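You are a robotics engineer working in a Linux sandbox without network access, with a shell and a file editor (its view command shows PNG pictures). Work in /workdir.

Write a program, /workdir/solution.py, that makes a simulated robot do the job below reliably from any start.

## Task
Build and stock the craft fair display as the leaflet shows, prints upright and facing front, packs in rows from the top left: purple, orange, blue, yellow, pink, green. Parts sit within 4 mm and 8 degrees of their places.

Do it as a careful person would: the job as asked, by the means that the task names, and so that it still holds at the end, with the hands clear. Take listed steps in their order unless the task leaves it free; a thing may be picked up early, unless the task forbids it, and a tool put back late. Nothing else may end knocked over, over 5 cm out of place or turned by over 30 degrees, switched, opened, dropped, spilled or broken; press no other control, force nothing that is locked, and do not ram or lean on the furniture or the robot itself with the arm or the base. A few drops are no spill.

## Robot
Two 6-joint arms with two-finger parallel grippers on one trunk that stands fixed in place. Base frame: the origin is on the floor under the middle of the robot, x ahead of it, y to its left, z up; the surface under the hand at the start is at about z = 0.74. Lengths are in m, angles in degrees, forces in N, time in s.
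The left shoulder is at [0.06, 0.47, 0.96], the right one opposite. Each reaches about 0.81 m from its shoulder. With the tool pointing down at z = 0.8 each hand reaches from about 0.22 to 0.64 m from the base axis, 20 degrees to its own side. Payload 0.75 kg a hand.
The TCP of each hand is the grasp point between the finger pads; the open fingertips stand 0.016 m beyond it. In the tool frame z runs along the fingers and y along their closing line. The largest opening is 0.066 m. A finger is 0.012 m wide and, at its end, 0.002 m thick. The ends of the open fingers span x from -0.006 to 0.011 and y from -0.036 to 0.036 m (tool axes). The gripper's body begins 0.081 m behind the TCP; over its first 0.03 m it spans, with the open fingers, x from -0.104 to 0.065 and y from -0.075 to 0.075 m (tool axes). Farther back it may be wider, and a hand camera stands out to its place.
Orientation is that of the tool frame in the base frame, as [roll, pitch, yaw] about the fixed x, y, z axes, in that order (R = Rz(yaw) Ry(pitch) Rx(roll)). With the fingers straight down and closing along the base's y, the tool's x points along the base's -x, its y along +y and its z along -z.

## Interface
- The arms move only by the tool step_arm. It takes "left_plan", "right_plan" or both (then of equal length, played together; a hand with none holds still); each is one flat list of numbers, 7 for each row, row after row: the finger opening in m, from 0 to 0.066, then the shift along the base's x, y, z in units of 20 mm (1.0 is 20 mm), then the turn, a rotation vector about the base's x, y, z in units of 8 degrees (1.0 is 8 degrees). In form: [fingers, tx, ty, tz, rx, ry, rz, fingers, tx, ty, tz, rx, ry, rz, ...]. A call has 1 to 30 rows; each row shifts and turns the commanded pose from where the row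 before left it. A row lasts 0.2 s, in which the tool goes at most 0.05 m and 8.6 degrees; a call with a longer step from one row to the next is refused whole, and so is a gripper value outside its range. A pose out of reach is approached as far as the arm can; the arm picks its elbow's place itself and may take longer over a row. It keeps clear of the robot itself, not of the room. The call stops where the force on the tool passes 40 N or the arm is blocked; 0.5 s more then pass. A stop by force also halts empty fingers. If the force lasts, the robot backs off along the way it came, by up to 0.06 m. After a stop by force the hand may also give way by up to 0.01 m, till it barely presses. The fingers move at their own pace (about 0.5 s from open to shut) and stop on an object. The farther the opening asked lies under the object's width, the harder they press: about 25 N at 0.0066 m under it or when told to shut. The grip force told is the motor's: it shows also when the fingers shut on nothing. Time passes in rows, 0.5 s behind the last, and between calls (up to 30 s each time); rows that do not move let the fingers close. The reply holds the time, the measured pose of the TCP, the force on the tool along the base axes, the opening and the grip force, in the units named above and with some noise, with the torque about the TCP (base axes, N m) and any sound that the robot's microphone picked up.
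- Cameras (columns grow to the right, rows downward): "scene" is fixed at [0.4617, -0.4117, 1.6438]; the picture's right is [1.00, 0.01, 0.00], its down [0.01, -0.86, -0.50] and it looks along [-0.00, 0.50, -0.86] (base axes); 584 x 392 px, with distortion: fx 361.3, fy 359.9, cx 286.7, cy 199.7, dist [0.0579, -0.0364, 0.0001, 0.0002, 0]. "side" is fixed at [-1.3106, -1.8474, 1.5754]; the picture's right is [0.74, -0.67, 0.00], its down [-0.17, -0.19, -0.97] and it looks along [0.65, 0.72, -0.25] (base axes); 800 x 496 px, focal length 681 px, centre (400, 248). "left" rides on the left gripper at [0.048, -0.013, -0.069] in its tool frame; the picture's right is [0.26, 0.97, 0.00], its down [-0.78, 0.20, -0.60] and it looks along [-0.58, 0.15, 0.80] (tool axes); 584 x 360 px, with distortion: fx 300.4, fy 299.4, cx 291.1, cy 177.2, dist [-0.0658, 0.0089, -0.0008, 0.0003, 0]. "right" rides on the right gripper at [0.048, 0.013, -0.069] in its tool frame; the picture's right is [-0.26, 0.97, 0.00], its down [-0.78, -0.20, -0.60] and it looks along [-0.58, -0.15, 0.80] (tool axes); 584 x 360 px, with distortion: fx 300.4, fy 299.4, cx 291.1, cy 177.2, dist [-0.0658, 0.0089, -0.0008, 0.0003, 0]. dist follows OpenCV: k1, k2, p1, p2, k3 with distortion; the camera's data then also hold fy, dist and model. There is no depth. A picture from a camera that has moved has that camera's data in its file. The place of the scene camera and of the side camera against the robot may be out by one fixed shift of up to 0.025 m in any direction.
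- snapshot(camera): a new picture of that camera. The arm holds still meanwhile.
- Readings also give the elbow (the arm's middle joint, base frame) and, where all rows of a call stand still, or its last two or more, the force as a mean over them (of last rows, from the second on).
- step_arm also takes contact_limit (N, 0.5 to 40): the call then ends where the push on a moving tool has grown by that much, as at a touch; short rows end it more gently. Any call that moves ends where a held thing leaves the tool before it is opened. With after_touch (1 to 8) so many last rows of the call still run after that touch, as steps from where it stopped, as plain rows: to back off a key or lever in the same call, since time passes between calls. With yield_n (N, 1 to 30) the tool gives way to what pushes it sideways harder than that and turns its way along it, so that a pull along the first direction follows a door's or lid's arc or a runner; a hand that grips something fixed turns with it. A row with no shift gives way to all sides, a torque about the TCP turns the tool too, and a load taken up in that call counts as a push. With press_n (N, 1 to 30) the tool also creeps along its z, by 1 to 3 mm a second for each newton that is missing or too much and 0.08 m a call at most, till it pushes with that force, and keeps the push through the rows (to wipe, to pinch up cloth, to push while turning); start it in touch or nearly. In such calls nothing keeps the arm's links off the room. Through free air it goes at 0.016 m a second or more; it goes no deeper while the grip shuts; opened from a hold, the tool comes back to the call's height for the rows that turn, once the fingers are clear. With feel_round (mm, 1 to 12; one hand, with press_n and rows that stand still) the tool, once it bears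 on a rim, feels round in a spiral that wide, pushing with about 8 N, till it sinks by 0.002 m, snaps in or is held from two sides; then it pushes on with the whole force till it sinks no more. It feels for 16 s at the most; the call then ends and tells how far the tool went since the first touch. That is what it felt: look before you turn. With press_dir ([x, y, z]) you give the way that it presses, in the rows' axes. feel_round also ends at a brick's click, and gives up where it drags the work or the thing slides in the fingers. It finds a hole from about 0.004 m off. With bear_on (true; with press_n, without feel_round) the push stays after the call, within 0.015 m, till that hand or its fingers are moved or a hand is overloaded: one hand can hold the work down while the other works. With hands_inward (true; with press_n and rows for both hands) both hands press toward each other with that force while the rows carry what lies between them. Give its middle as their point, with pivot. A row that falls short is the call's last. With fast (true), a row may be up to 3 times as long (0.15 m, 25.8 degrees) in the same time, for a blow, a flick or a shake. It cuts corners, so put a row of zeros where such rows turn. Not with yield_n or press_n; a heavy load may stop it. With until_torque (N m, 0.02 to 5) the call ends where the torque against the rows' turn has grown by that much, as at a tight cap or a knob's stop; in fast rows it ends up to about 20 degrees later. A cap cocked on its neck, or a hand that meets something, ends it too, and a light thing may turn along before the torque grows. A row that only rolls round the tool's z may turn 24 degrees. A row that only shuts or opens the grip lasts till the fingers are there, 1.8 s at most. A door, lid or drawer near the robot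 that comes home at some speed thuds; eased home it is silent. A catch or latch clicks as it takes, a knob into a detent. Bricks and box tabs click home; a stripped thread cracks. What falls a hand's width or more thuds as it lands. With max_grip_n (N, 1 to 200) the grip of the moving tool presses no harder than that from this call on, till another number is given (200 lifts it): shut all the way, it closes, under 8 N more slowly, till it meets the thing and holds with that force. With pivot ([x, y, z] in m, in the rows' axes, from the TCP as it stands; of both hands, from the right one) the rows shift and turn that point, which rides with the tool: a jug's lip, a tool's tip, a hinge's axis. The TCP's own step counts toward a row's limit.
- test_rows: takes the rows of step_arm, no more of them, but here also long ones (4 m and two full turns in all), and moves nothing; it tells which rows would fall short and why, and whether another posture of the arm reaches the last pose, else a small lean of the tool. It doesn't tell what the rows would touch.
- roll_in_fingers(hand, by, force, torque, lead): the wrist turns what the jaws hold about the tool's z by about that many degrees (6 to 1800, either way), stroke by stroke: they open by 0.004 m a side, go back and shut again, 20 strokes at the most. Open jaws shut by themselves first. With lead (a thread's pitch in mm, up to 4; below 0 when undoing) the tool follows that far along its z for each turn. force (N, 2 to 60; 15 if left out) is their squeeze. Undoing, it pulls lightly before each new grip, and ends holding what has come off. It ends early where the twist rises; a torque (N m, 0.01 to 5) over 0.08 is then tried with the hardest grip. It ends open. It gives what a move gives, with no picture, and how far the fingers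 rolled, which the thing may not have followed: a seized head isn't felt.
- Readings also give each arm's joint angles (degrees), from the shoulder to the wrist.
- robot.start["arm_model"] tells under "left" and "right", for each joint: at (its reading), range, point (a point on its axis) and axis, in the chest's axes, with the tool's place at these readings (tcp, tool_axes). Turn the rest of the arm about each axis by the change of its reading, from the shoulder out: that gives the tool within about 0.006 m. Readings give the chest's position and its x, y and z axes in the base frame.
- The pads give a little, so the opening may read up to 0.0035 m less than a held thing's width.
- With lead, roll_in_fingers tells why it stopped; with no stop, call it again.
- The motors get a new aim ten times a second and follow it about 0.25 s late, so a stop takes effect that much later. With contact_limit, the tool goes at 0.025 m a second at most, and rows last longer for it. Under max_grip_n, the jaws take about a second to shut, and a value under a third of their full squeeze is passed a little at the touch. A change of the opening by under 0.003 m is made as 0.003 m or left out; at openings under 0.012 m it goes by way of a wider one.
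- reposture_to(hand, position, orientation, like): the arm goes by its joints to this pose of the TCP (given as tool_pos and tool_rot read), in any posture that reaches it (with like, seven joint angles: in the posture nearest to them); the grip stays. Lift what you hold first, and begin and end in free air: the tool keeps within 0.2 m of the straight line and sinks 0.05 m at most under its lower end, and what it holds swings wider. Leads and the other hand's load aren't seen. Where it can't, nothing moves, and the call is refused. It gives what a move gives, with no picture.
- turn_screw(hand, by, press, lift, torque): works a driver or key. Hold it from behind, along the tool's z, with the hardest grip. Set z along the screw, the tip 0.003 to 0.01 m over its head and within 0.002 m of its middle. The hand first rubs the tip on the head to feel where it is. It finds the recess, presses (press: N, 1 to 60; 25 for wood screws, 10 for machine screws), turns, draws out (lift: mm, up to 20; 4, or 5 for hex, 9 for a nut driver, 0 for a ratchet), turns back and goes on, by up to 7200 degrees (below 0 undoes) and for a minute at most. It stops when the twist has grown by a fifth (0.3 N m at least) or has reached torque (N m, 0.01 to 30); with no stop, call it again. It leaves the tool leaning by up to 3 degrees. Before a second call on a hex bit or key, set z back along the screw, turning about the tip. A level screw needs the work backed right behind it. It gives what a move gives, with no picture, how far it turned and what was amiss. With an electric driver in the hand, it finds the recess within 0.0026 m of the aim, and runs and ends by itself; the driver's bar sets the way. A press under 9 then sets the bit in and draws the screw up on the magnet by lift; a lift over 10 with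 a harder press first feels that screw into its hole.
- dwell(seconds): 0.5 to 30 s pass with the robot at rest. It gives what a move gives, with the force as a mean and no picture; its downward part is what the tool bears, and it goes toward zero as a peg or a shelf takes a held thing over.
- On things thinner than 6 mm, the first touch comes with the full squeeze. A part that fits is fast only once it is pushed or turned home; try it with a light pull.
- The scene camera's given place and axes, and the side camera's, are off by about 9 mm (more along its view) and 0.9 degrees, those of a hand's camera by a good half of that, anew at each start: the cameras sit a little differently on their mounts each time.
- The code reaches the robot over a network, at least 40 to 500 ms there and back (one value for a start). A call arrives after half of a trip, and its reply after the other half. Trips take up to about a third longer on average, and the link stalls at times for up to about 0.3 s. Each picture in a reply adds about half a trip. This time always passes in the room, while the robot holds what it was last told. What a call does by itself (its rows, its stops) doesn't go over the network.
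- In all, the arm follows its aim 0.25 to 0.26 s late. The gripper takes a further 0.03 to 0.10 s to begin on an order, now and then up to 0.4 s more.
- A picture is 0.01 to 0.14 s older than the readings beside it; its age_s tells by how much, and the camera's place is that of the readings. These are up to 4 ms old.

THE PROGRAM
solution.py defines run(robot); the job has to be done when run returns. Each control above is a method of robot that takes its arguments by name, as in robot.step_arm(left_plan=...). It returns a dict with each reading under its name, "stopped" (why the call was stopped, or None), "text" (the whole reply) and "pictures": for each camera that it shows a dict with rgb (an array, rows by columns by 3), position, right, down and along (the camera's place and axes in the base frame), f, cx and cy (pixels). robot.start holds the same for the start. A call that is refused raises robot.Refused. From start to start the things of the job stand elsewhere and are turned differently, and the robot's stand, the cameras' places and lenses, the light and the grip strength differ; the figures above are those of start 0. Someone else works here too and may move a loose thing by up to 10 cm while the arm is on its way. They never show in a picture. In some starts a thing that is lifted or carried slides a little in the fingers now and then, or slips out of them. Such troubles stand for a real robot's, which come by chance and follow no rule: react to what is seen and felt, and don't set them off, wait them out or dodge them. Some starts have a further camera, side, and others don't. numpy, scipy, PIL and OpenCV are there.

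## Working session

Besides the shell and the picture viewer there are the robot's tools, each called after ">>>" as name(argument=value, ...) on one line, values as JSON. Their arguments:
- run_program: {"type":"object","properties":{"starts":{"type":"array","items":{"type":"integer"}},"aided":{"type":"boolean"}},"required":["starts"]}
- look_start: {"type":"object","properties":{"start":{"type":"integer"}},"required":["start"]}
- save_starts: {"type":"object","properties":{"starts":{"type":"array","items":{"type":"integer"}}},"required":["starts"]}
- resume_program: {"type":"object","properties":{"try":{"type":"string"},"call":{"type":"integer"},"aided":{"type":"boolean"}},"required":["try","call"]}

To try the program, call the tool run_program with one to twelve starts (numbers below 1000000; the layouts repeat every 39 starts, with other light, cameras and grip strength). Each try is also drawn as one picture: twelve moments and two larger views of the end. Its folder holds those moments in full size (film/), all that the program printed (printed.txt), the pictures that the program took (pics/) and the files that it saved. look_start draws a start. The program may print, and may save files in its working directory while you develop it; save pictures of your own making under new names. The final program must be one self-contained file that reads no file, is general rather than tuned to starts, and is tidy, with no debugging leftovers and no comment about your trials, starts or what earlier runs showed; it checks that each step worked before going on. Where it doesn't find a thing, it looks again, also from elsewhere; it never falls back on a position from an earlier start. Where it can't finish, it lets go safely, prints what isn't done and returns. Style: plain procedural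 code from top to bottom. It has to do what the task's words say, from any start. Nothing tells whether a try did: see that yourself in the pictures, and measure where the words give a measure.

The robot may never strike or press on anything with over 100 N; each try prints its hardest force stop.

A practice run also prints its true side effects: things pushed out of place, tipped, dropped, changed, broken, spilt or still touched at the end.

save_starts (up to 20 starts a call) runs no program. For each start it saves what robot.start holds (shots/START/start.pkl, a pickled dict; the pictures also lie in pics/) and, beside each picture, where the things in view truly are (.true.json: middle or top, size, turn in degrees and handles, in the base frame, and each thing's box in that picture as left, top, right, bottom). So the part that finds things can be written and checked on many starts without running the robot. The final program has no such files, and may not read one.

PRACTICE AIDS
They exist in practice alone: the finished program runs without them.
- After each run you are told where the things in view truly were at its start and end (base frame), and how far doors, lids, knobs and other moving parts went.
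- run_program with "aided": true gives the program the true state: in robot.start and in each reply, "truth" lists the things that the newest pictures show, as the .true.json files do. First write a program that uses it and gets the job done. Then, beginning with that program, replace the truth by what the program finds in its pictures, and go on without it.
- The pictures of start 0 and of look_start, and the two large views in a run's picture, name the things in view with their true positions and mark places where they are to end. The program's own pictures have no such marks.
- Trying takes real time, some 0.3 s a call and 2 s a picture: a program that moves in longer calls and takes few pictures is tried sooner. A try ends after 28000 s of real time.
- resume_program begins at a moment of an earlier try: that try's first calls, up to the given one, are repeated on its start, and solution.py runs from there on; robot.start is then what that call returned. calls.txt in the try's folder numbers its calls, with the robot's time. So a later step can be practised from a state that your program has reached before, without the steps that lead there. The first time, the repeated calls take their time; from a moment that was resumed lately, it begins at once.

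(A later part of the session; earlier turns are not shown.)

>>> run_program(starts=[21,33,23,27,38,9,11,28,15,17,26,32])

```text
start 21: the program ran to its end; ended at 477 s after 176 calls; force stops 0; side effects: none; picture: runs/016_start21/film.png
truly, at the start (base frame, m): stepped side middle [0.561, -0.149, 0.831], turned -90.0 degrees; stepped side middle [0.561, -0.197, 0.831], turned -90.0 degrees; slotted shelf middle [0.382, 0.353, 0.759], turned 83.0 degrees; slotted shelf middle [0.485, 0.368, 0.759], turned -90.0 degrees; slotted shelf middle [0.572, 0.423, 0.759], turned -73.0 degrees; navy sign middle [0.63, 0.366, 0.782], turned -90.0 degrees; pink sticker pack middle [0.62, -0.259, 0.781], turned -90.0 degrees; green sticker pack middle [0.43, -0.337, 0.781], turned -90.0 degrees; blue sticker pack middle [0.62, -0.337, 0.781], turned -90.0 degrees; yellow sticker pack middle [0.525, -0.259, 0.781], turned -90.0 degrees; purple sticker pack middle [0.43, -0.259, 0.781], turned -90.0 degrees; orange sticker pack middle [0.525, -0.337, 0.781], turned -90.0 degrees; price tag middle [0.415, 0.186, 0.78], turned -90.0 degrees; purple tester spray middle [0.74, -0.185, 0.765], turned 0.0 degrees; display base middle [0.545, 0.056, 0.755], turned -90.0 degrees; display board middle [0.515, 0.056, 0.752], turned -90.0 degrees
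truly, at the end (base frame, m): stepped side middle [0.56, -0.159, 0.831], turned -90.0 degrees; stepped side middle [0.638, -0.149, 0.772], turned -59.0 degrees; slotted shelf middle [0.382, 0.353, 0.759], turned 83.0 degrees; slotted shelf middle [0.485, 0.368, 0.759], turned -90.0 degrees; slotted shelf middle [0.572, 0.423, 0.759], turned -73.0 degrees; navy sign middle [0.63, 0.366, 0.782], turned -90.0 degrees; pink sticker pack middle [0.62, -0.259, 0.781], turned -90.0 degrees; green sticker pack middle [0.43, -0.337, 0.781], turned -90.0 degrees; blue sticker pack middle [0.62, -0.337, 0.781], turned -90.0 degrees; yellow sticker pack middle [0.525, -0.259, 0.781], turned -90.0 degrees; purple sticker pack middle [0.43, -0.259, 0.781], turned -90.0 degrees; orange sticker pack middle [0.525, -0.337, 0.781], turned -90.0 degrees; price tag middle [0.415, 0.186, 0.78], turned -90.0 degrees; purple tester spray middle [0.741, -0.185, 0.765], turned 70.0 degrees
left side: the side 2 has slipped out
left side: no way to take the part
left side: no way to take the part
left side: no way to take the part
left side: no way to take the part
left side: no way to take the part
left side: no way to take the part
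Not done: left side, right side, bottom shelf, middle shelf, top shelf, sign, purple pack, orange pack, blue pack, yellow pack, pink pack, green pack, tester spray, price tag
sim 477 s, real 990 s, cpu 259 s, from 01:05:56, calls 176, done 0

start 33: the program ran to its end; ended at 590 s after 355 calls; force stops 0; side effects: none; picture: runs/016_start33/film.png
truly, at the start (base frame, m): stepped side middle [0.461, -0.099, 0.831], turned -90.0 degrees; stepped side middle [0.461, -0.147, 0.831], turned -90.0 degrees; slotted shelf middle [0.333, 0.39, 0.759], turned -88.0 degrees; slotted shelf middle [0.283, 0.32, 0.759], turned 94.0 degrees; slotted shelf middle [0.482, 0.461, 0.759], turned 101.0 degrees; navy sign middle [0.53, 0.416, 0.782], turned -90.0 degrees; pink sticker pack middle [0.52, -0.209, 0.781], turned -90.0 degrees; green sticker pack middle [0.33, -0.287, 0.781], turned -90.0 degrees; blue sticker pack middle [0.52, -0.287, 0.781], turned -90.0 degrees; yellow sticker pack middle [0.425, -0.209, 0.781], turned -90.0 degrees; purple sticker pack middle [0.33, -0.209, 0.781], turned -90.0 degrees; orange sticker pack middle [0.425, -0.287, 0.781], turned -90.0 degrees; price tag middle [0.315, 0.236, 0.78], turned -90.0 degrees; purple tester spray middle [0.565, 0.059, 0.799], turned 90.0 degrees; display base middle [0.445, 0.106, 0.755], turned -90.0 degrees; display board middle [0.415, 0.106, 0.752], turned -90.0 degrees
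truly, at the end (base frame, m): stepped side middle [0.446, 0.191, 0.831], turned -90.0 degrees; stepped side middle [0.446, 0.021, 0.831], turned -90.0 degrees; slotted shelf middle [0.398, 0.106, 0.78], turned -90.0 degrees; slotted shelf middle [0.435, 0.106, 0.804], turned 90.0 degrees; slotted shelf middle [0.474, 0.106, 0.828], turned 90.0 degrees; navy sign middle [0.506, 0.106, 0.908], turned -90.0 degrees; pink sticker pack middle [0.399, 0.145, 0.808], turned -90.0 degrees; green sticker pack middle [0.398, 0.066, 0.808], turned -90.0 degrees; blue sticker pack middle [0.435, 0.145, 0.832], turned -90.0 degrees; yellow sticker pack middle [0.435, 0.066, 0.832], turned -90.0 degrees; purple sticker pack middle [0.475, 0.147, 0.856], turned -90.0 degrees; orange sticker pack middle [0.475, 0.067, 0.856], turned -90.0 degrees; price tag middle [0.315, 0.236, 0.78], turned -90.0 degrees; purple tester spray middle [0.565, 0.059, 0.799], turned 90.0 degrees
tester spray: no way to take the part
tester spray: no way to take the part
tester spray: no way to take the part
tester spray: no way to take the part
tester spray: no way to take the part
tester spray: no way to take the part
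Not done: bottom shelf, tester spray, price tag
sim 590 s, real 1152 s, cpu 90 s, from 01:06:53, calls 355, done 11

start 23: the program ran to its end; ended at 348 s after 199 calls; force stops 0; side effects: none; picture: runs/016_start23/film.png
truly, at the start (base frame, m): stepped side middle [0.511, -0.149, 0.831], turned -90.0 degrees; stepped side middle [0.511, -0.197, 0.831], turned -90.0 degrees; slotted shelf middle [0.367, 0.401, 0.759], turned -73.0 degrees; slotted shelf middle [0.435, 0.368, 0.759], turned -90.0 degrees; slotted shelf middle [0.63, 0.368, 0.758], turned 97.0 degrees; navy sign middle [0.58, 0.366, 0.782], turned -90.0 degrees; pink sticker pack middle [0.57, -0.259, 0.781], turned -90.0 degrees; green sticker pack middle [0.38, -0.337, 0.781], turned -90.0 degrees; blue sticker pack middle [0.57, -0.337, 0.781], turned -90.0 degrees; yellow sticker pack middle [0.475, -0.259, 0.781], turned -90.0 degrees; purple sticker pack middle [0.38, -0.259, 0.781], turned -90.0 degrees; orange sticker pack middle [0.475, -0.337, 0.781], turned -90.0 degrees; price tag middle [0.365, 0.186, 0.78], turned -90.0 degrees; purple tester spray middle [0.429, -0.239, 0.799], turned 92.0 degrees; display board middle [0.465, 0.056, 0.752], turned -90.0 degrees; display base middle [0.495, 0.056, 0.755], turned -90.0 degrees
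truly, at the end (base frame, m): stepped side middle [0.496, 0.141, 0.831], turned -90.0 degrees; stepped side middle [0.496, -0.029, 0.831], turned -90.0 degrees; slotted shelf middle [0.486, 0.055, 0.804], turned 90.0 degrees; slotted shelf middle [0.447, 0.055, 0.78], turned -90.0 degrees; slotted shelf middle [0.63, 0.368, 0.758], turned 97.0 degrees; navy sign middle [0.58, 0.366, 0.782], turned -90.0 degrees; pink sticker pack middle [0.57, -0.259, 0.781], turned -90.0 degrees; green sticker pack middle [0.38, -0.337, 0.781], turned -90.0 degrees; blue sticker pack middle [0.57, -0.337, 0.781], turned -90.0 degrees; yellow sticker pack middle [0.475, -0.259, 0.781], turned -90.0 degrees; purple sticker pack middle [0.38, -0.259, 0.781], turned -90.0 degrees; orange sticker pack middle [0.475, -0.337, 0.781], turned -90.0 degrees; price tag middle [0.365, 0.186, 0.78], turned -90.0 degrees; purple tester spray middle [0.429, -0.239, 0.799], turned 92.0 degrees
bottom shelf: the shelf 1 has slipped out
middle shelf: the shelf 2 has slipped out
top shelf: no way to take the part
top shelf: no way to take the part
top shelf: no way to take the part
top shelf: no way to take the part
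top shelf: no way to take the part
top shelf: no way to take the part
top shelf: no way to take the part
Not done: top shelf, sign, purple pack, orange pack, blue pack, yellow pack, pink pack, green pack, tester spray, price tag
sim 348 s, real 798 s, cpu 87 s, from 01:05:02, calls 199, done 4

start 27: the program ran to its end; ended at 649 s after 255 calls; force stops 0; side effects: none; picture: runs/016_start27/film.png
truly, at the start (base frame, m): stepped side middle [0.511, -0.149, 0.831], turned -90.0 degrees; stepped side middle [0.511, -0.197, 0.831], turned -90.0 degrees; slotted shelf middle [0.38, 0.37, 0.759], turned -88.0 degrees; slotted shelf middle [0.314, 0.225, 0.759], turned -85.0 degrees; slotted shelf middle [0.631, 0.327, 0.758], turned -100.0 degrees; navy sign middle [0.58, 0.366, 0.782], turned -90.0 degrees; pink sticker pack middle [0.57, -0.259, 0.781], turned -90.0 degrees; green sticker pack middle [0.38, -0.337, 0.781], turned -90.0 degrees; blue sticker pack middle [0.57, -0.337, 0.781], turned -90.0 degrees; yellow sticker pack middle [0.475, -0.259, 0.781], turned -90.0 degrees; purple sticker pack middle [0.38, -0.259, 0.781], turned -90.0 degrees; orange sticker pack middle [0.475, -0.337, 0.781], turned -90.0 degrees; price tag middle [0.365, 0.186, 0.78], turned -90.0 degrees; purple tester spray middle [0.333, -0.252, 0.799], turned 32.0 degrees; display board middle [0.465, 0.056, 0.752], turned -90.0 degrees; display base middle [0.495, 0.056, 0.755], turned -90.0 degrees
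truly, at the end (base frame, m): stepped side middle [0.496, 0.141, 0.831], turned -90.0 degrees; stepped side middle [0.496, -0.029, 0.831], turned -90.0 degrees; slotted shelf middle [0.485, 0.056, 0.804], turned -90.0 degrees; slotted shelf middle [0.448, 0.055, 0.78], turned -90.0 degrees; slotted shelf middle [0.631, 0.327, 0.758], turned -100.0 degrees; navy sign middle [0.58, 0.366, 0.782], turned -90.0 degrees; pink sticker pack middle [0.57, -0.259, 0.781], turned -90.0 degrees; green sticker pack middle [0.38, -0.337, 0.781], turned -90.0 degrees; blue sticker pack middle [0.57, -0.337, 0.781], turned -90.0 degrees; yellow sticker pack middle [0.475, -0.259, 0.781], turned -90.0 degrees; purple sticker pack middle [0.38, -0.259, 0.781], turned -90.0 degrees; orange sticker pack middle [0.475, -0.337, 0.781], turned -90.0 degrees; price tag middle [0.365, 0.186, 0.78], turned -90.0 degrees; purple tester spray middle [0.333, -0.252, 0.799], turned 32.0 degrees
top shelf: the part is not found
top shelf: the part is not found
top shelf: the part is not found
top shelf: the part is not found
top shelf: the part is not found
bottom shelf: no way to take the part
top shelf: the shelf 3 is not seen where it was
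top shelf: the shelf 3 is not seen where it was
Not done: top shelf, sign, purple pack, orange pack, blue pack, yellow pack, pink pack, green pack, tester spray, price tag
sim 649 s, real 1212 s, cpu 196 s, from 01:05:52, calls 255, done 4

start 38: the program ran to its end; ended at 333 s after 169 calls; force stops 0; side effects: none; picture: runs/016_start38/film.png
truly, at the start (base frame, m): stepped side middle [0.511, -0.149, 0.831], turned -90.0 degrees; stepped side middle [0.511, -0.197, 0.831], turned -90.0 degrees; slotted shelf middle [0.322, 0.171, 0.759], turned 84.0 degrees; slotted shelf middle [0.366, 0.391, 0.759], turned -128.0 degrees; slotted shelf middle [0.631, 0.313, 0.758], turned 79.0 degrees; navy sign middle [0.58, 0.366, 0.782], turned -90.0 degrees; pink sticker pack middle [0.57, -0.259, 0.781], turned -90.0 degrees; green sticker pack middle [0.38, -0.337, 0.781], turned -90.0 degrees; blue sticker pack middle [0.57, -0.337, 0.781], turned -90.0 degrees; yellow sticker pack middle [0.475, -0.259, 0.781], turned -90.0 degrees; purple sticker pack middle [0.38, -0.259, 0.781], turned -90.0 degrees; orange sticker pack middle [0.475, -0.337, 0.781], turned -90.0 degrees; price tag middle [0.365, 0.186, 0.78], turned -90.0 degrees; purple tester spray middle [0.384, -0.175, 0.799], turned 11.0 degrees; display base middle [0.495, 0.056, 0.755], turned -90.0 degrees; display board middle [0.465, 0.056, 0.752], turned -90.0 degrees
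truly, at the end (base frame, m): stepped side middle [0.496, -0.029, 0.831], turned -90.0 degrees; stepped side middle [0.496, 0.141, 0.831], turned -90.0 degrees; slotted shelf middle [0.486, 0.056, 0.804], turned -90.0 degrees; slotted shelf middle [0.447, 0.056, 0.78], turned -90.0 degrees; slotted shelf middle [0.631, 0.313, 0.758], turned 80.0 degrees; navy sign middle [0.58, 0.366, 0.782], turned -90.0 degrees; pink sticker pack middle [0.57, -0.259, 0.781], turned -90.0 degrees; green sticker pack middle [0.38, -0.337, 0.781], turned -90.0 degrees; blue sticker pack middle [0.57, -0.337, 0.781], turned -90.0 degrees; yellow sticker pack middle [0.475, -0.259, 0.781], turned -90.0 degrees; purple sticker pack middle [0.38, -0.259, 0.781], turned -90.0 degrees; orange sticker pack middle [0.475, -0.337, 0.781], turned -90.0 degrees; price tag middle [0.365, 0.186, 0.78], turned -90.0 degrees; purple tester spray middle [0.385, -0.175, 0.799], turned 11.0 degrees
top shelf: the part is not found
top shelf: no way to take the part
top shelf: no way to take the part
top shelf: no way to take the part
top shelf: no way to take the part
top shelf: no way to take the part
top shelf: no way to take the part
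Not done: top shelf, sign, purple pack, orange pack, blue pack, yellow pack, pink pack, green pack, tester spray, price tag
sim 333 s, real 754 s, cpu 74 s, from 01:05:03, calls 169, done 4

start 9: the program ran to its end; ended at 634 s after 368 calls; force stops 0; side effects: none; picture: runs/016_start9/film.png
truly, at the start (base frame, m): stepped side middle [0.511, -0.149, 0.831], turned -90.0 degrees; stepped side middle [0.511, -0.197, 0.831], turned -90.0 degrees; slotted shelf middle [0.337, 0.373, 0.759], turned 65.0 degrees; slotted shelf middle [0.426, 0.433, 0.759], turned 89.0 degrees; slotted shelf middle [0.648, 0.325, 0.75], turned 90.0 degrees; navy sign middle [0.58, 0.366, 0.782], turned -90.0 degrees; pink sticker pack middle [0.57, -0.259, 0.781], turned -90.0 degrees; green sticker pack middle [0.38, -0.337, 0.781], turned -90.0 degrees; blue sticker pack middle [0.57, -0.337, 0.781], turned -90.0 degrees; yellow sticker pack middle [0.475, -0.259, 0.781], turned -90.0 degrees; purple sticker pack middle [0.38, -0.259, 0.781], turned -90.0 degrees; orange sticker pack middle [0.475, -0.337, 0.781], turned -90.0 degrees; price tag middle [0.365, 0.186, 0.78], turned -90.0 degrees; purple tester spray middle [0.317, -0.276, 0.799], turned -115.0 degrees; display board middle [0.465, 0.056, 0.752], turned -90.0 degrees; display base middle [0.495, 0.056, 0.755], turned -90.0 degrees
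truly, at the end (base frame, m): stepped side middle [0.496, 0.141, 0.831], turned -90.0 degrees; stepped side middle [0.496, -0.029, 0.831], turned -90.0 degrees; slotted shelf middle [0.486, 0.056, 0.804], turned 90.0 degrees; slotted shelf middle [0.448, 0.056, 0.78], turned 90.0 degrees; slotted shelf middle [0.524, 0.055, 0.828], turned 90.0 degrees; navy sign middle [0.556, 0.055, 0.908], turned -90.0 degrees; pink sticker pack middle [0.448, 0.095, 0.808], turned -90.0 degrees; green sticker pack middle [0.448, 0.016, 0.808], turned -90.0 degrees; blue sticker pack middle [0.487, 0.095, 0.832], turned -90.0 degrees; yellow sticker pack middle [0.486, 0.016, 0.832], turned -90.0 degrees; purple sticker pack middle [0.525, 0.094, 0.856], turned -90.0 degrees; orange sticker pack middle [0.524, 0.014, 0.856], turned -90.0 degrees; price tag middle [0.447, 0.198, 0.78], turned -89.0 degrees; purple tester spray middle [0.454, -0.093, 0.803], turned -90.0 degrees
The display is built and stocked.
sim 634 s, real 1233 s, cpu 81 s, from 01:06:51, calls 368, done 14

start 11: the program ran to its end; ended at 736 s after 358 calls; force stops 0; side effects: none; picture: runs/016_start11/film.png
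truly, at the start (base frame, m): stepped side middle [0.511, -0.149, 0.831], turned -90.0 degrees; stepped side middle [0.511, -0.197, 0.831], turned -90.0 degrees; slotted shelf middle [0.326, 0.423, 0.759], turned 55.0 degrees; slotted shelf middle [0.321, 0.138, 0.759], turned -81.0 degrees; slotted shelf middle [0.534, 0.429, 0.759], turned 88.0 degrees; navy sign middle [0.58, 0.366, 0.782], turned -90.0 degrees; pink sticker pack middle [0.57, -0.259, 0.781], turned -90.0 degrees; green sticker pack middle [0.38, -0.337, 0.781], turned -90.0 degrees; blue sticker pack middle [0.57, -0.337, 0.781], turned -90.0 degrees; yellow sticker pack middle [0.475, -0.259, 0.781], turned -90.0 degrees; purple sticker pack middle [0.38, -0.259, 0.781], turned -90.0 degrees; orange sticker pack middle [0.475, -0.337, 0.781], turned -90.0 degrees; price tag middle [0.365, 0.186, 0.78], turned -90.0 degrees; purple tester spray middle [0.324, -0.126, 0.799], turned -109.0 degrees; display base middle [0.495, 0.056, 0.755], turned -90.0 degrees; display board middle [0.465, 0.056, 0.752], turned -90.0 degrees
truly, at the end (base frame, m): stepped side middle [0.496, -0.029, 0.831], turned -90.0 degrees; stepped side middle [0.496, 0.141, 0.831], turned -90.0 degrees; slotted shelf middle [0.448, 0.057, 0.78], turned 90.0 degrees; slotted shelf middle [0.486, 0.056, 0.804], turned 90.0 degrees; slotted shelf middle [0.524, 0.056, 0.828], turned -90.0 degrees; navy sign middle [0.556, 0.055, 0.908], turned -90.0 degrees; pink sticker pack middle [0.449, 0.096, 0.808], turned -90.0 degrees; green sticker pack middle [0.449, 0.018, 0.808], turned -90.0 degrees; blue sticker pack middle [0.487, 0.096, 0.832], turned -90.0 degrees; yellow sticker pack middle [0.487, 0.017, 0.832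], turned -90.0 degrees; purple sticker pack middle [0.525, 0.095, 0.856], turned -90.0 degrees; orange sticker pack middle [0.525, 0.017, 0.856], turned -90.0 degrees; price tag middle [0.448, 0.196, 0.78], turned -90.0 degrees; purple tester spray middle [0.454, -0.093, 0.803], turned -90.0 degrees
The display is built and stocked.
sim 735 s, real 1335 s, cpu 77 s, from 01:06:52, calls 358, done 14

start 28: the program ran to its end; ended at 710 s after 361 calls; force stops 0; side effects: none; picture: runs/016_start28/film.png
truly, at the start (base frame, m): stepped side middle [0.461, -0.099, 0.831], turned -90.0 degrees; stepped side middle [0.461, -0.147, 0.831], turned -90.0 degrees; slotted shelf middle [0.341, 0.367, 0.759], turned 91.0 degrees; slotted shelf middle [0.385, 0.418, 0.759], turned -90.0 degrees; slotted shelf middle [0.44, 0.416, 0.759], turned -92.0 degrees; navy sign middle [0.53, 0.416, 0.782], turned -90.0 degrees; pink sticker pack middle [0.52, -0.209, 0.781], turned -90.0 degrees; green sticker pack middle [0.33, -0.287, 0.781], turned -90.0 degrees; blue sticker pack middle [0.52, -0.287, 0.781], turned -90.0 degrees; yellow sticker pack middle [0.425, -0.209, 0.781], turned -90.0 degrees; purple sticker pack middle [0.33, -0.209, 0.781], turned -90.0 degrees; orange sticker pack middle [0.425, -0.287, 0.781], turned -90.0 degrees; price tag middle [0.315, 0.236, 0.78], turned -90.0 degrees; purple tester spray middle [0.3, -0.016, 0.799], turned -19.0 degrees; display base middle [0.445, 0.106, 0.755], turned -90.0 degrees; display board middle [0.415, 0.106, 0.752], turned -90.0 degrees
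truly, at the end (base frame, m): stepped side middle [0.446, 0.191, 0.831], turned -90.0 degrees; stepped side middle [0.446, 0.021, 0.831], turned -90.0 degrees; slotted shelf middle [0.474, 0.105, 0.828], turned 90.0 degrees; slotted shelf middle [0.436, 0.106, 0.804], turned -90.0 degrees; slotted shelf middle [0.397, 0.107, 0.78], turned -90.0 degrees; navy sign middle [0.506, 0.106, 0.908], turned -90.0 degrees; pink sticker pack middle [0.398, 0.146, 0.808], turned -90.0 degrees; green sticker pack middle [0.397, 0.067, 0.808], turned -90.0 degrees; blue sticker pack middle [0.436, 0.145, 0.832], turned -90.0 degrees; yellow sticker pack middle [0.436, 0.066, 0.832], turned -90.0 degrees; purple sticker pack middle [0.475, 0.145, 0.856], turned -90.0 degrees; orange sticker pack middle [0.474, 0.066, 0.856], turned -90.0 degrees; price tag middle [0.397, 0.248, 0.78], turned -90.0 degrees; purple tester spray middle [0.403, -0.043, 0.803], turned -90.0 degrees
The display is built and stocked.
sim 710 s, real 1409 s, cpu 80 s, from 01:05:02, calls 361, done 14

start 15: the program ran to its end; ended at 761 s after 388 calls; force stops 0; side effects: none; picture: runs/016_start15/film.png
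truly, at the start (base frame, m): stepped side middle [0.561, -0.149, 0.831], turned -90.0 degrees; stepped side middle [0.561, -0.197, 0.831], turned -90.0 degrees; slotted shelf middle [0.43, 0.37, 0.759], turned -88.0 degrees; slotted shelf middle [0.485, 0.368, 0.759], turned -90.0 degrees; slotted shelf middle [0.54, 0.366, 0.759], turned -92.0 degrees; navy sign middle [0.63, 0.366, 0.782], turned -90.0 degrees; pink sticker pack middle [0.62, -0.259, 0.781], turned -90.0 degrees; green sticker pack middle [0.43, -0.337, 0.781], turned -90.0 degrees; blue sticker pack middle [0.62, -0.337, 0.781], turned -90.0 degrees; yellow sticker pack middle [0.525, -0.259, 0.781], turned -90.0 degrees; purple sticker pack middle [0.43, -0.259, 0.781], turned -90.0 degrees; orange sticker pack middle [0.525, -0.337, 0.781], turned -90.0 degrees; price tag middle [0.415, 0.186, 0.78], turned -90.0 degrees; purple tester spray middle [0.39, -0.09, 0.799], turned -62.0 degrees; display board middle [0.515, 0.056, 0.752], turned -90.0 degrees; display base middle [0.545, 0.056, 0.755], turned -90.0 degrees
truly, at the end (base frame, m): stepped side middle [0.546, -0.029, 0.831], turned -90.0 degrees; stepped side middle [0.546, 0.141, 0.831], turned -90.0 degrees; slotted shelf middle [0.574, 0.057, 0.828], turned -90.0 degrees; slotted shelf middle [0.498, 0.056, 0.78], turned -90.0 degrees; slotted shelf middle [0.535, 0.057, 0.804], turned -90.0 degrees; navy sign middle [0.606, 0.056, 0.908], turned -90.0 degrees; pink sticker pack middle [0.498, 0.096, 0.808], turned -90.0 degrees; green sticker pack middle [0.499, 0.017, 0.808], turned -90.0 degrees; blue sticker pack middle [0.535, 0.096, 0.832], turned -90.0 degrees; yellow sticker pack middle [0.535, 0.018, 0.832],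 turned -90.0 degrees; purple sticker pack middle [0.574, 0.096, 0.856], turned -90.0 degrees; orange sticker pack middle [0.574, 0.018, 0.856], turned -90.0 degrees; price tag middle [0.495, 0.196, 0.78], turned -90.0 degrees; purple tester spray middle [0.503, -0.093, 0.803], turned -90.0 degrees
top shelf: stopped: out of reach
sign: the sign needs another grip
The display is built and stocked.
sim 761 s, real 1470 s, cpu 89 s, from 01:05:03, calls 388, done 14

start 17: the program ran to its end; ended at 729 s after 400 calls; force stops 0; side effects: none; picture: runs/016_start17/film.png
truly, at the start (base frame, m): stepped side middle [0.561, -0.149, 0.831], turned -90.0 degrees; stepped side middle [0.561, -0.197, 0.831], turned -90.0 degrees; slotted shelf middle [0.395, 0.36, 0.759], turned 101.0 degrees; slotted shelf middle [0.521, 0.456, 0.759], turned 98.0 degrees; slotted shelf middle [0.582, 0.444, 0.759], turned -89.0 degrees; navy sign middle [0.63, 0.366, 0.782], turned -90.0 degrees; pink sticker pack middle [0.62, -0.259, 0.781], turned -90.0 degrees; green sticker pack middle [0.43, -0.337, 0.781], turned -90.0 degrees; blue sticker pack middle [0.62, -0.337, 0.781], turned -90.0 degrees; yellow sticker pack middle [0.525, -0.259, 0.781], turned -90.0 degrees; purple sticker pack middle [0.43, -0.259, 0.781], turned -90.0 degrees; orange sticker pack middle [0.525, -0.337, 0.781], turned -90.0 degrees; price tag middle [0.415, 0.186, 0.78], turned -90.0 degrees; purple tester spray middle [0.666, -0.272, 0.799], turned 121.0 degrees; display board middle [0.515, 0.056, 0.752], turned -90.0 degrees; display base middle [0.545, 0.056, 0.755], turned -90.0 degrees
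truly, at the end (base frame, m): stepped side middle [0.545, -0.029, 0.831], turned -90.0 degrees; stepped side middle [0.545, 0.141, 0.831], turned -90.0 degrees; slotted shelf middle [0.535, 0.056, 0.804], turned 90.0 degrees; slotted shelf middle [0.496, 0.056, 0.78], turned 90.0 degrees; slotted shelf middle [0.573, 0.056, 0.828], turned -90.0 degrees; navy sign middle [0.604, 0.056, 0.908], turned -90.0 degrees; pink sticker pack middle [0.496, 0.095, 0.808], turned -90.0 degrees; green sticker pack middle [0.496, 0.017, 0.808], turned -90.0 degrees; blue sticker pack middle [0.535, 0.096, 0.832], turned -90.0 degrees; yellow sticker pack middle [0.534, 0.016, 0.832], turned -90.0 degrees; purple sticker pack middle [0.573, 0.095, 0.856], turned -90.0 degrees; orange sticker pack middle [0.573, 0.016, 0.856], turned -90.0 degrees; price tag middle [0.498, 0.197, 0.78], turned -90.0 degrees; purple tester spray middle [0.503, -0.093, 0.803], turned -90.0 degrees
sign: the sign is not seen in the hand
sign: the sign is not seen in the hand
The display is built and stocked.
sim 728 s, real 1340 s, cpu 91 s, from 01:06:56, calls 400, done 14

start 26: the program ran to its end; ended at 694 s after 407 calls; force stops 0; side effects: none; picture: runs/016_start26/film.png
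truly, at the start (base frame, m): stepped side middle [0.561, -0.149, 0.831], turned -90.0 degrees; stepped side middle [0.561, -0.197, 0.831], turned -90.0 degrees; slotted shelf middle [0.405, 0.421, 0.759], turned 111.0 degrees; slotted shelf middle [0.485, 0.368, 0.759], turned -90.0 degrees; slotted shelf middle [0.522, 0.438, 0.759], turned 89.0 degrees; navy sign middle [0.63, 0.366, 0.782], turned -90.0 degrees; pink sticker pack middle [0.62, -0.259, 0.781], turned -90.0 degrees; green sticker pack middle [0.43, -0.337, 0.781], turned -90.0 degrees; blue sticker pack middle [0.62, -0.337, 0.781], turned -90.0 degrees; yellow sticker pack middle [0.525, -0.259, 0.781], turned -90.0 degrees; purple sticker pack middle [0.43, -0.259, 0.781], turned -90.0 degrees; orange sticker pack middle [0.525, -0.337, 0.781], turned -90.0 degrees; price tag middle [0.415, 0.186, 0.78], turned -90.0 degrees; purple tester spray middle [0.366, -0.274, 0.799], turned 97.0 degrees; display board middle [0.515, 0.056, 0.752], turned -90.0 degrees; display base middle [0.545, 0.056, 0.755], turned -90.0 degrees
truly, at the end (base frame, m): stepped side middle [0.546, -0.029, 0.831], turned -90.0 degrees; stepped side middle [0.546, 0.141, 0.831], turned -90.0 degrees; slotted shelf middle [0.498, 0.056, 0.78], turned 90.0 degrees; slotted shelf middle [0.536, 0.057, 0.804], turned 90.0 degrees; slotted shelf middle [0.574, 0.056, 0.828], turned -90.0 degrees; navy sign middle [0.605, 0.056, 0.908], turned -90.0 degrees; pink sticker pack middle [0.499, 0.095, 0.808], turned -90.0 degrees; green sticker pack middle [0.499, 0.015, 0.808], turned -90.0 degrees; blue sticker pack middle [0.537, 0.096, 0.832], turned -90.0 degrees; yellow sticker pack middle [0.535, 0.017, 0.832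], turned -90.0 degrees; purple sticker pack middle [0.575, 0.097, 0.856], turned -90.0 degrees; orange sticker pack middle [0.575, 0.017, 0.856], turned -90.0 degrees; price tag middle [0.498, 0.196, 0.78], turned -90.0 degrees; purple tester spray middle [0.503, -0.093, 0.803], turned -90.0 degrees
sign: the sign does not sit right
The display is built and stocked.
sim 694 s, real 1365 s, cpu 85 s, from 01:05:51, calls 407, done 14

start 32: the program ran to its end; ended at 717 s after 378 calls; force stops 0; side effects: none; picture: runs/016_start32/film.png
truly, at the start (base frame, m): stepped side middle [0.561, -0.149, 0.831], turned -90.0 degrees; stepped side middle [0.561, -0.197, 0.831], turned -90.0 degrees; slotted shelf middle [0.43, 0.37, 0.759], turned -88.0 degrees; slotted shelf middle [0.485, 0.368, 0.759], turned -90.0 degrees; slotted shelf middle [0.547, 0.357, 0.759], turned 86.0 degrees; navy sign middle [0.63, 0.366, 0.782], turned -90.0 degrees; pink sticker pack middle [0.62, -0.259, 0.781], turned -90.0 degrees; green sticker pack middle [0.43, -0.337, 0.781], turned -90.0 degrees; blue sticker pack middle [0.62, -0.337, 0.781], turned -90.0 degrees; yellow sticker pack middle [0.525, -0.259, 0.781], turned -90.0 degrees; purple sticker pack middle [0.43, -0.259, 0.781], turned -90.0 degrees; orange sticker pack middle [0.525, -0.337, 0.781], turned -90.0 degrees; price tag middle [0.415, 0.186, 0.78], turned -90.0 degrees; purple tester spray middle [0.401, 0.083, 0.799], turned 20.0 degrees; display base middle [0.545, 0.056, 0.755], turned -90.0 degrees; display board middle [0.515, 0.056, 0.752], turned -90.0 degrees
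truly, at the end (base frame, m): stepped side middle [0.546, 0.142, 0.831], turned -90.0 degrees; stepped side middle [0.546, -0.028, 0.831], turned -90.0 degrees; slotted shelf middle [0.574, 0.057, 0.828], turned 90.0 degrees; slotted shelf middle [0.498, 0.057, 0.78], turned -90.0 degrees; slotted shelf middle [0.536, 0.057, 0.804], turned 90.0 degrees; navy sign middle [0.605, 0.057, 0.908], turned -90.0 degrees; pink sticker pack middle [0.498, 0.098, 0.808], turned -90.0 degrees; green sticker pack middle [0.498, 0.018, 0.808], turned -90.0 degrees; blue sticker pack middle [0.536, 0.097, 0.832], turned -90.0 degrees; yellow sticker pack middle [0.537, 0.018, 0.832], turned -90.0 degrees; purple sticker pack middle [0.575, 0.096, 0.856], turned -90.0 degrees; orange sticker pack middle [0.574, 0.016, 0.856], turned -90.0 degrees; price tag middle [0.497, 0.198, 0.78], turned -90.0 degrees; purple tester spray middle [0.503, -0.093, 0.803], turned -90.0 degrees
The display is built and stocked.
sim 717 s, real 1358 s, cpu 82 s, from 01:05:54, calls 378, done 14
```

```bash
cd /workdir && grep -v "play n" runs/016_start21/log.txt | cut -c1-210 | sed -n 1,60p
```

```text
  11.2   look#0 n9 0.2s known 0.94/401 l [ -9.4 -18.5  -9.6   3.6   1.1  -2.9]
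  11.2   look#1 n10 0.3s known 0.90/803 r [ 2.5 -0.4 13.1  0.7 -2.  -1.5]
  14.1   look#2 n12 0.2s known 0.92/373 l [ 0.  -0.4 -0.   0.1 -0.1 -0. ]
  14.1   look#3 n13 0.3s known 0.89/707 r [ 0.7  0.4 -0.4 -0.  -0.2 -0. ]
  19.4   look#4 n15 0.2s known 0.90/386 l [-2.  -1.6 -1.8 -0.3 -0.4 -0.3]
  19.4   look#5 n16 0.4s known 0.91/729 r [-0.7 -0.8  2.5  0.1 -0.2 -0.1]
  22.8   look#6 n18 0.3s known 0.90/570 r [-0.4 -0.6 -0.5  0.1 -0.1 -0.2]
  22.8 TAKE_STOCK
  37.6   look#7 n20 0.1s known 0.96/142 l [-0.7 -0.3 -0.8  0.1 -0.   0. ]
  37.6   look#8 n21 0.1s known 0.86/548 r [ 0.2 -0.2 -0.   0.1  0.2 -0. ]
  41.4   look#9 n23 0.1s known 0.89/240 l [ 0.4 -0.  -0.4 -0.2  0.2 -0.1]
  41.4   look#10 n24 0.2s known 0.86/455 r [ 0.   0.4  0.2 -0.  -0.1 -0. ]
  55.5   look#11 n26 0.1s known 0.84/230 l [ 1.4 -0.1  0.3 -0.2  0.4  0.2]
  55.5   look#12 n27 0.2s known 0.88/721 r [ 0.9  1.  -1.  -0.1  0.1 -0.1]
  60.1   look#13 n29 0.1s known 0.86/705 r [ 0.4 -0.  -0.2  0.1  0.1  0. ]
  60.1   stock 33s [('pack 1', 'stored', 'purple'), ('pack 2', 'stored', 'green'), ('pack 3', 'stored', 'yellow'), ('pack 4', 'stored', 'orange'), ('pack 5', 'stored', 'pink'), ('pack 6', 'stored', 'blue'), ('s
  60.1         shelf 1 loose [-60.3 311.8   0.3] [0.6 0.4 0.1]
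  60.1         shelf 2 loose [ 26.9 366.7   0.6] [-0.1 -0.  16.6]
  60.1         shelf 3 loose [-163.   296.7   -0.3] [  0.5  -0.2 173.1]
  60.1 DO_JOB left side real 191
  60.1 PICK_UP side 2 right cost 16.3 w6 p[10  0 66] a[ 0.  0. -1.] c[-1.  0. -0.] real 191
  74.5   look#14 n31 0.3s known 0.92/722 r [ 0.7 -0.  -0.1  0.1 -0.1 -0. ]
  74.5        side 2 stored 0.89/154 at [  14.9 -253.1    3.    -0.1    0.1   -0.1] moved [-0.1 -0.1 -0.1 -0.2  0.  -0.2]
  82.5 HAND_OVER w6 p[-26   0  42] a[ 0.87  0.   -0.5 ] c[-0.5   0.   -0.87] at [-33. -45.  97.  23. -16. -17.] real 225
  82.5   SHORT right 2.4
  86.9   STOPPED stopped in row 16 (right hand): the held thing left the tool; the commanded pose is now the measured one clock: 86.9
left_tool_pos: [0.5085, 0.3485, 1.0791]
left_tool_rot: [175.4, -51.6, 76.1]
left_ft_force: [1.9, -1.3, 0.0]
left_moment: [-0.01, 0.03, 0.02]
left_width: 0.0661
left_grasp_force: 0.1
left_joint angles: [34.2, 24.5, 0.0, 66.5, -50.7, 100.7, -76.5]
left_elbow: [0.2081, 0.3688, 1.2079]
right
  86.9   TEXT heard: thud
  86.9 SETBACK in hand_over the side 2 has slipped out
  86.9 SETBACK in do_job the side 2 has slipped out
  86.9 GET_CLEAR  real 232
  86.9 TAKE_STOCK
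  90.7   look#15 n39 0.1s known 0.86/422 l [-0.2  1.3  1.   0.3 -0.   0.5]
  90.7   look#16 n40 0.2s known 0.82/681 r [ 0.1 -0.  -0.2  0.1  0.  -0. ]
  90.7        REFUTED side 1 stored 0.30/33
  95.6   look#17 n42 0.1s known 0.91/371 l [ 0.8 -0.3  0.6 -0.2  0.1  0. ]
  95.6   look#18 n43 0.2s known 0.86/737 r [ 0.3 -0.  -0.2 -0.   0.1 -0. ]
  98.9   look#19 n45 0.1s known 1.00/133 l [ 0.3 -0.1  0.6  0.   0.1 -0.1]
 108.9   look#20 n47 0.1s known 0.89/150 l [-0.  -0.1 -0.4 -0.  -0.1 -0. ]
 108.9   look#21 n48 0.2s known 0.85/648 r [-0.1  0.7  0.2 -0.1  0.  -0. ]
 112.9   look#22 n50 0.1s known 0.92/253 l [ 0.3  0.1 -0.2 -0.  -0.1 -0.1]
 112.9   look#23 n51 0.1s known 0.84/495 r [-0.   0.6 -0.4  0.1 -0.   0. ]
 116.7   look#24 n53 0.1s known 0.89/357 r [ 0.3  0.3 -0.2 -0.   0.  -0. ]
 129.4   look#25 n55 0.1s known 0.99/216 l [-0.3 -0.4  0.2  0.2  0.   0. ]
 129.4   look#26 n56 0.1s known 0.88/472 r [ 0.1  0.2 -0.   0.1 -0.  -0. ]
 132.6   look#27 n58 0.1s known 0.96/338 l [ 0.4  0.5 -0.1 -0.   0.   0.1]
 135.6   look#28 n60 0.1s known 0.95/257 l [ 0.1 -0.6  0.   0.1 -0.   0. ]
 135.6   stock 30s [('side 2', 'missing', None), ('spray', 'missing', None)]
 135.6         side 1 loose [  5.6 -81.4  10.3] [-23.5 -89.7 -23.4]
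 135.6         shelf 1 loose [-60.9 311.5   1.3] [ 2.5 -0.1  0. ]
 135.6         shelf 2 loose [ 26.9 366.6   0.5] [ 0.5 -0.1 16.6]
 135.6         shelf 3 loose [-162.9  296.8    0.7] [  0.3  -0.  173.1]
```

View /workdir/runs/016_start21/film.png

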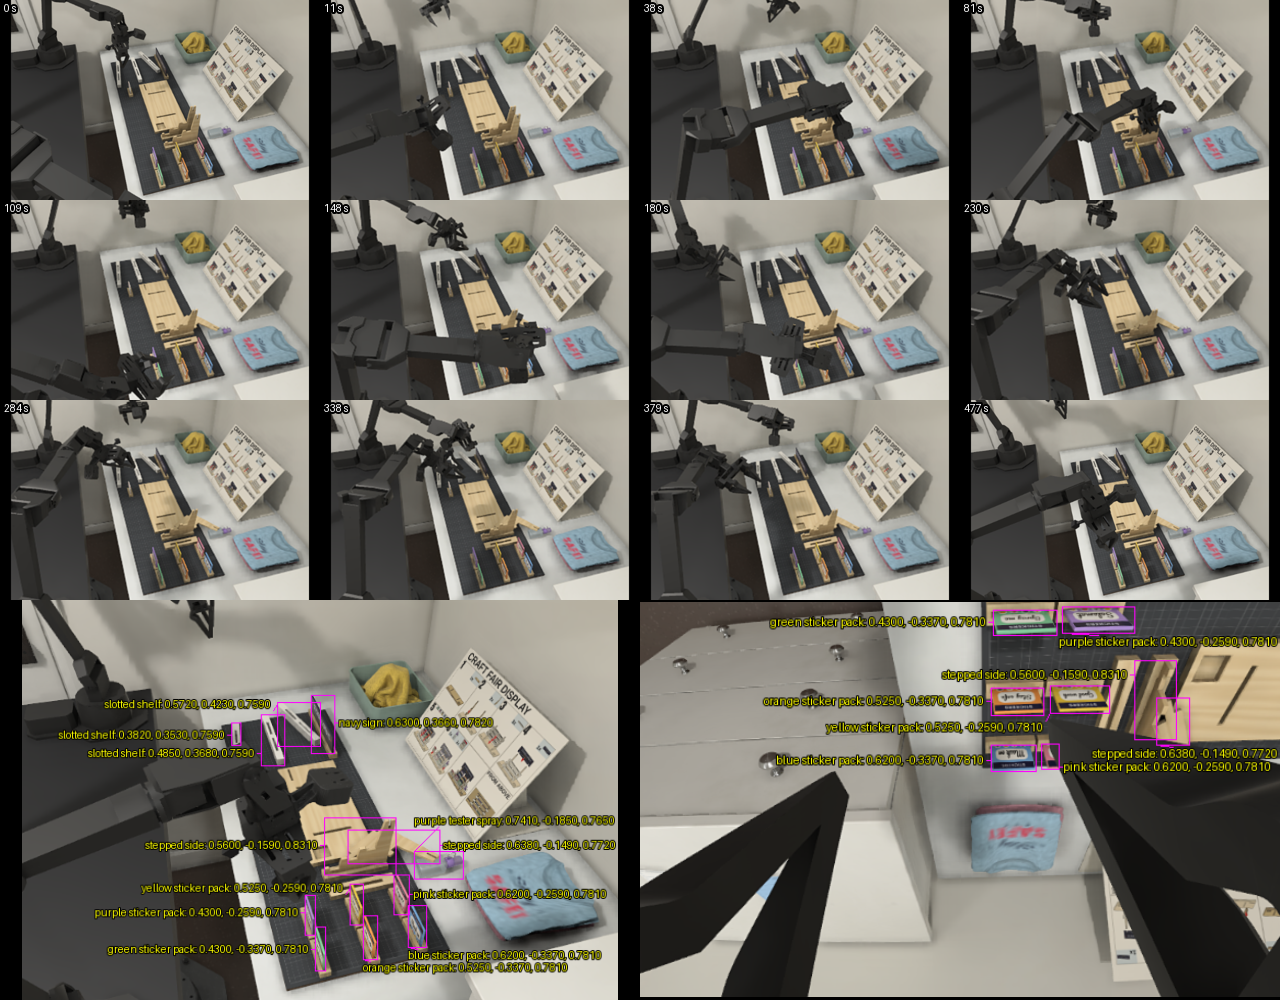

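```bash
cd /workdir && sed -n '/PICK_UP side 2/,/STOPPED/p' runs/016_start21/log.txt | cut -c1-220 | head -20; cat rp.py; cat runs/016_start21/calls.txt | sed -n 30,40p | cut -c1-200
```

```text
  60.1 PICK_UP side 2 right cost 16.3 w6 p[10  0 66] a[ 0.  0. -1.] c[-1.  0. -0.] real 191
  74.5     play n30 r 14 at [  29.1 -250.2  140.6] miss [-0.1  3.   0.8] dq [ 0.14  0.34 -0.8   0.36  0.26 -0.5 ] w 66.1 F [-1.5 -0.6  0.6]
  74.5   look#14 n31 0.3s known 0.92/722 r [ 0.7 -0.  -0.1  0.1 -0.1 -0. ]
  74.5        side 2 stored 0.89/154 at [  14.9 -253.1    3.    -0.1    0.1   -0.1] moved [-0.1 -0.1 -0.1 -0.2  0.  -0.2]
  76.7     play n32 r 4 at [  27.9 -252.8  103.5] miss [-1.   0.3 -1.5] dq [ 0.13 -0.28  0.83 -0.17 -0.56 -0.46] w 18.2 F [2.5 0.7 1.3]
  78.3     play n33 r 4 at [  27.5 -252.9   80.4] miss [-1.3  0.2  2.5] dq [ 0.01 -0.7   0.9   0.19 -0.32  0.25] w 18.2 F [1.6 1.1 3.1]
  79.3     play n34 r 1 at [  28.1 -253.5   77.6] miss [-0.7 -0.4 -0.3] dq [ 0.01 -0.1   0.27 -0.05 -0.02 -0.31] w 18.2 F [-11.1  -4.7   1.1]
  80.7     play n35 r 2 at [  28.6 -253.9   77.8] miss [ 0.5 -0.4  0.2] dq [ 0.02  0.09 -0.21 -0.23  0.11  0.05] w 5.0 F [-11.9  -5.3   0.2]
  82.5     play n36 r 5 at [  29.9 -254.4  114.2] miss [ 1.2 -0.5  0.4] dq [-0.06  0.1  -0.28 -0.12  0.01 -0.01] w 5.0 F [ 0.7  1.2 -3.9]
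  82.5 HAND_OVER w6 p[-26   0  42] a[ 0.87  0.   -0.5 ] c[-0.5   0.   -0.87] at [-33. -45.  97.  23. -16. -17.] real 225
  82.5   SHORT right 2.4
  86.9   STOPPED stopped in row 16 (right hand): the held thing left the tool; the commanded pose is now the measured one clock: 86.9
# replay the rows of calls a..b in the model: python rp.py RUN look a b [before]
exec(open('rl.py').read())
d=data(sys.argv[1]); k,a,b=map(int,sys.argv[2:5]); w=world_at(d,k,sys.argv[5] if len(sys.argv)>5 else 'after')
prev=[c[2] for c in d['calls'][:a-1] if c[0]=='step_arm'][-1]
T={}
for arm in w.arms: take_pose(arm,read_tool(prev,arm.name)); T[arm.name]=read_tool(prev,arm.name); arm.width=prev[arm.name+'_width']*1000
names=[*w.fixtures,'wall','chest','basket','leaflet']+[p.name for p in on_table(w)]+['stand']
for n in range(a,b+1):
    name,kw,rep,_=d['calls'][n-1]
    if name!='step_arm': continue
    rows={arm.name:np.reshape(kw[arm.name+'_plan'],(-1,7)) for arm in w.arms if arm.name+'_plan' in kw}
    for i in range(len(next(iter(rows.values())))):
        out=[]
        for arm in w.arms:
            if arm.name in rows:
                r=rows[arm.name][i]; F=T[arm.name]; T[arm.name]=frame(F[:3,3]+r[1:4]*20,Rotation.from_rotvec(r[4:]*8,degrees=True).as_matrix()@F[:3,:3]); arm.opening=int(round(r[0]*1000))
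                arm.q=solve_joints(arm.side,inv(arm.shoulder)@T[arm.name])
        for arm in w.arms:
            obs=standing(w); rooms=[room_for(arm,arm.q[None],[o],60)[0] for o in obs]; j=np.argmin(rooms)
            out+=[arm.name[0],tool_at(arm,arm.q)[:3,3].round().astype(int),'%.0f %s'%(rooms[j],names[j] if len(names)==len(obs) else j)]
        print(n,i,*out,'| arms %.0f'%room_for(w.arms[0],w.arms[0].q[None],swept_by(w.arms[1],[w.arms[1].q]),60)[0])
    for arm in w.arms: print('   read',arm.name,solve_joints(arm.side,inv(arm.shoulder)@read_tool(rep,arm.name))-arm.q, rep[arm.name+'_ft_force'], rep[arm.name+'_width'])
30 74.5 s step_arm
31 74.6 s snapshot
32 76.7 s step_arm
33 78.3 s step_arm
34 79.3 s step_arm
35 80.7 s step_arm
36 82.5 s step_arm
37 86.9 s step_arm
38 90.7 s step_arm
39 90.8 s snapshot
40 91.1 s snapshot
```

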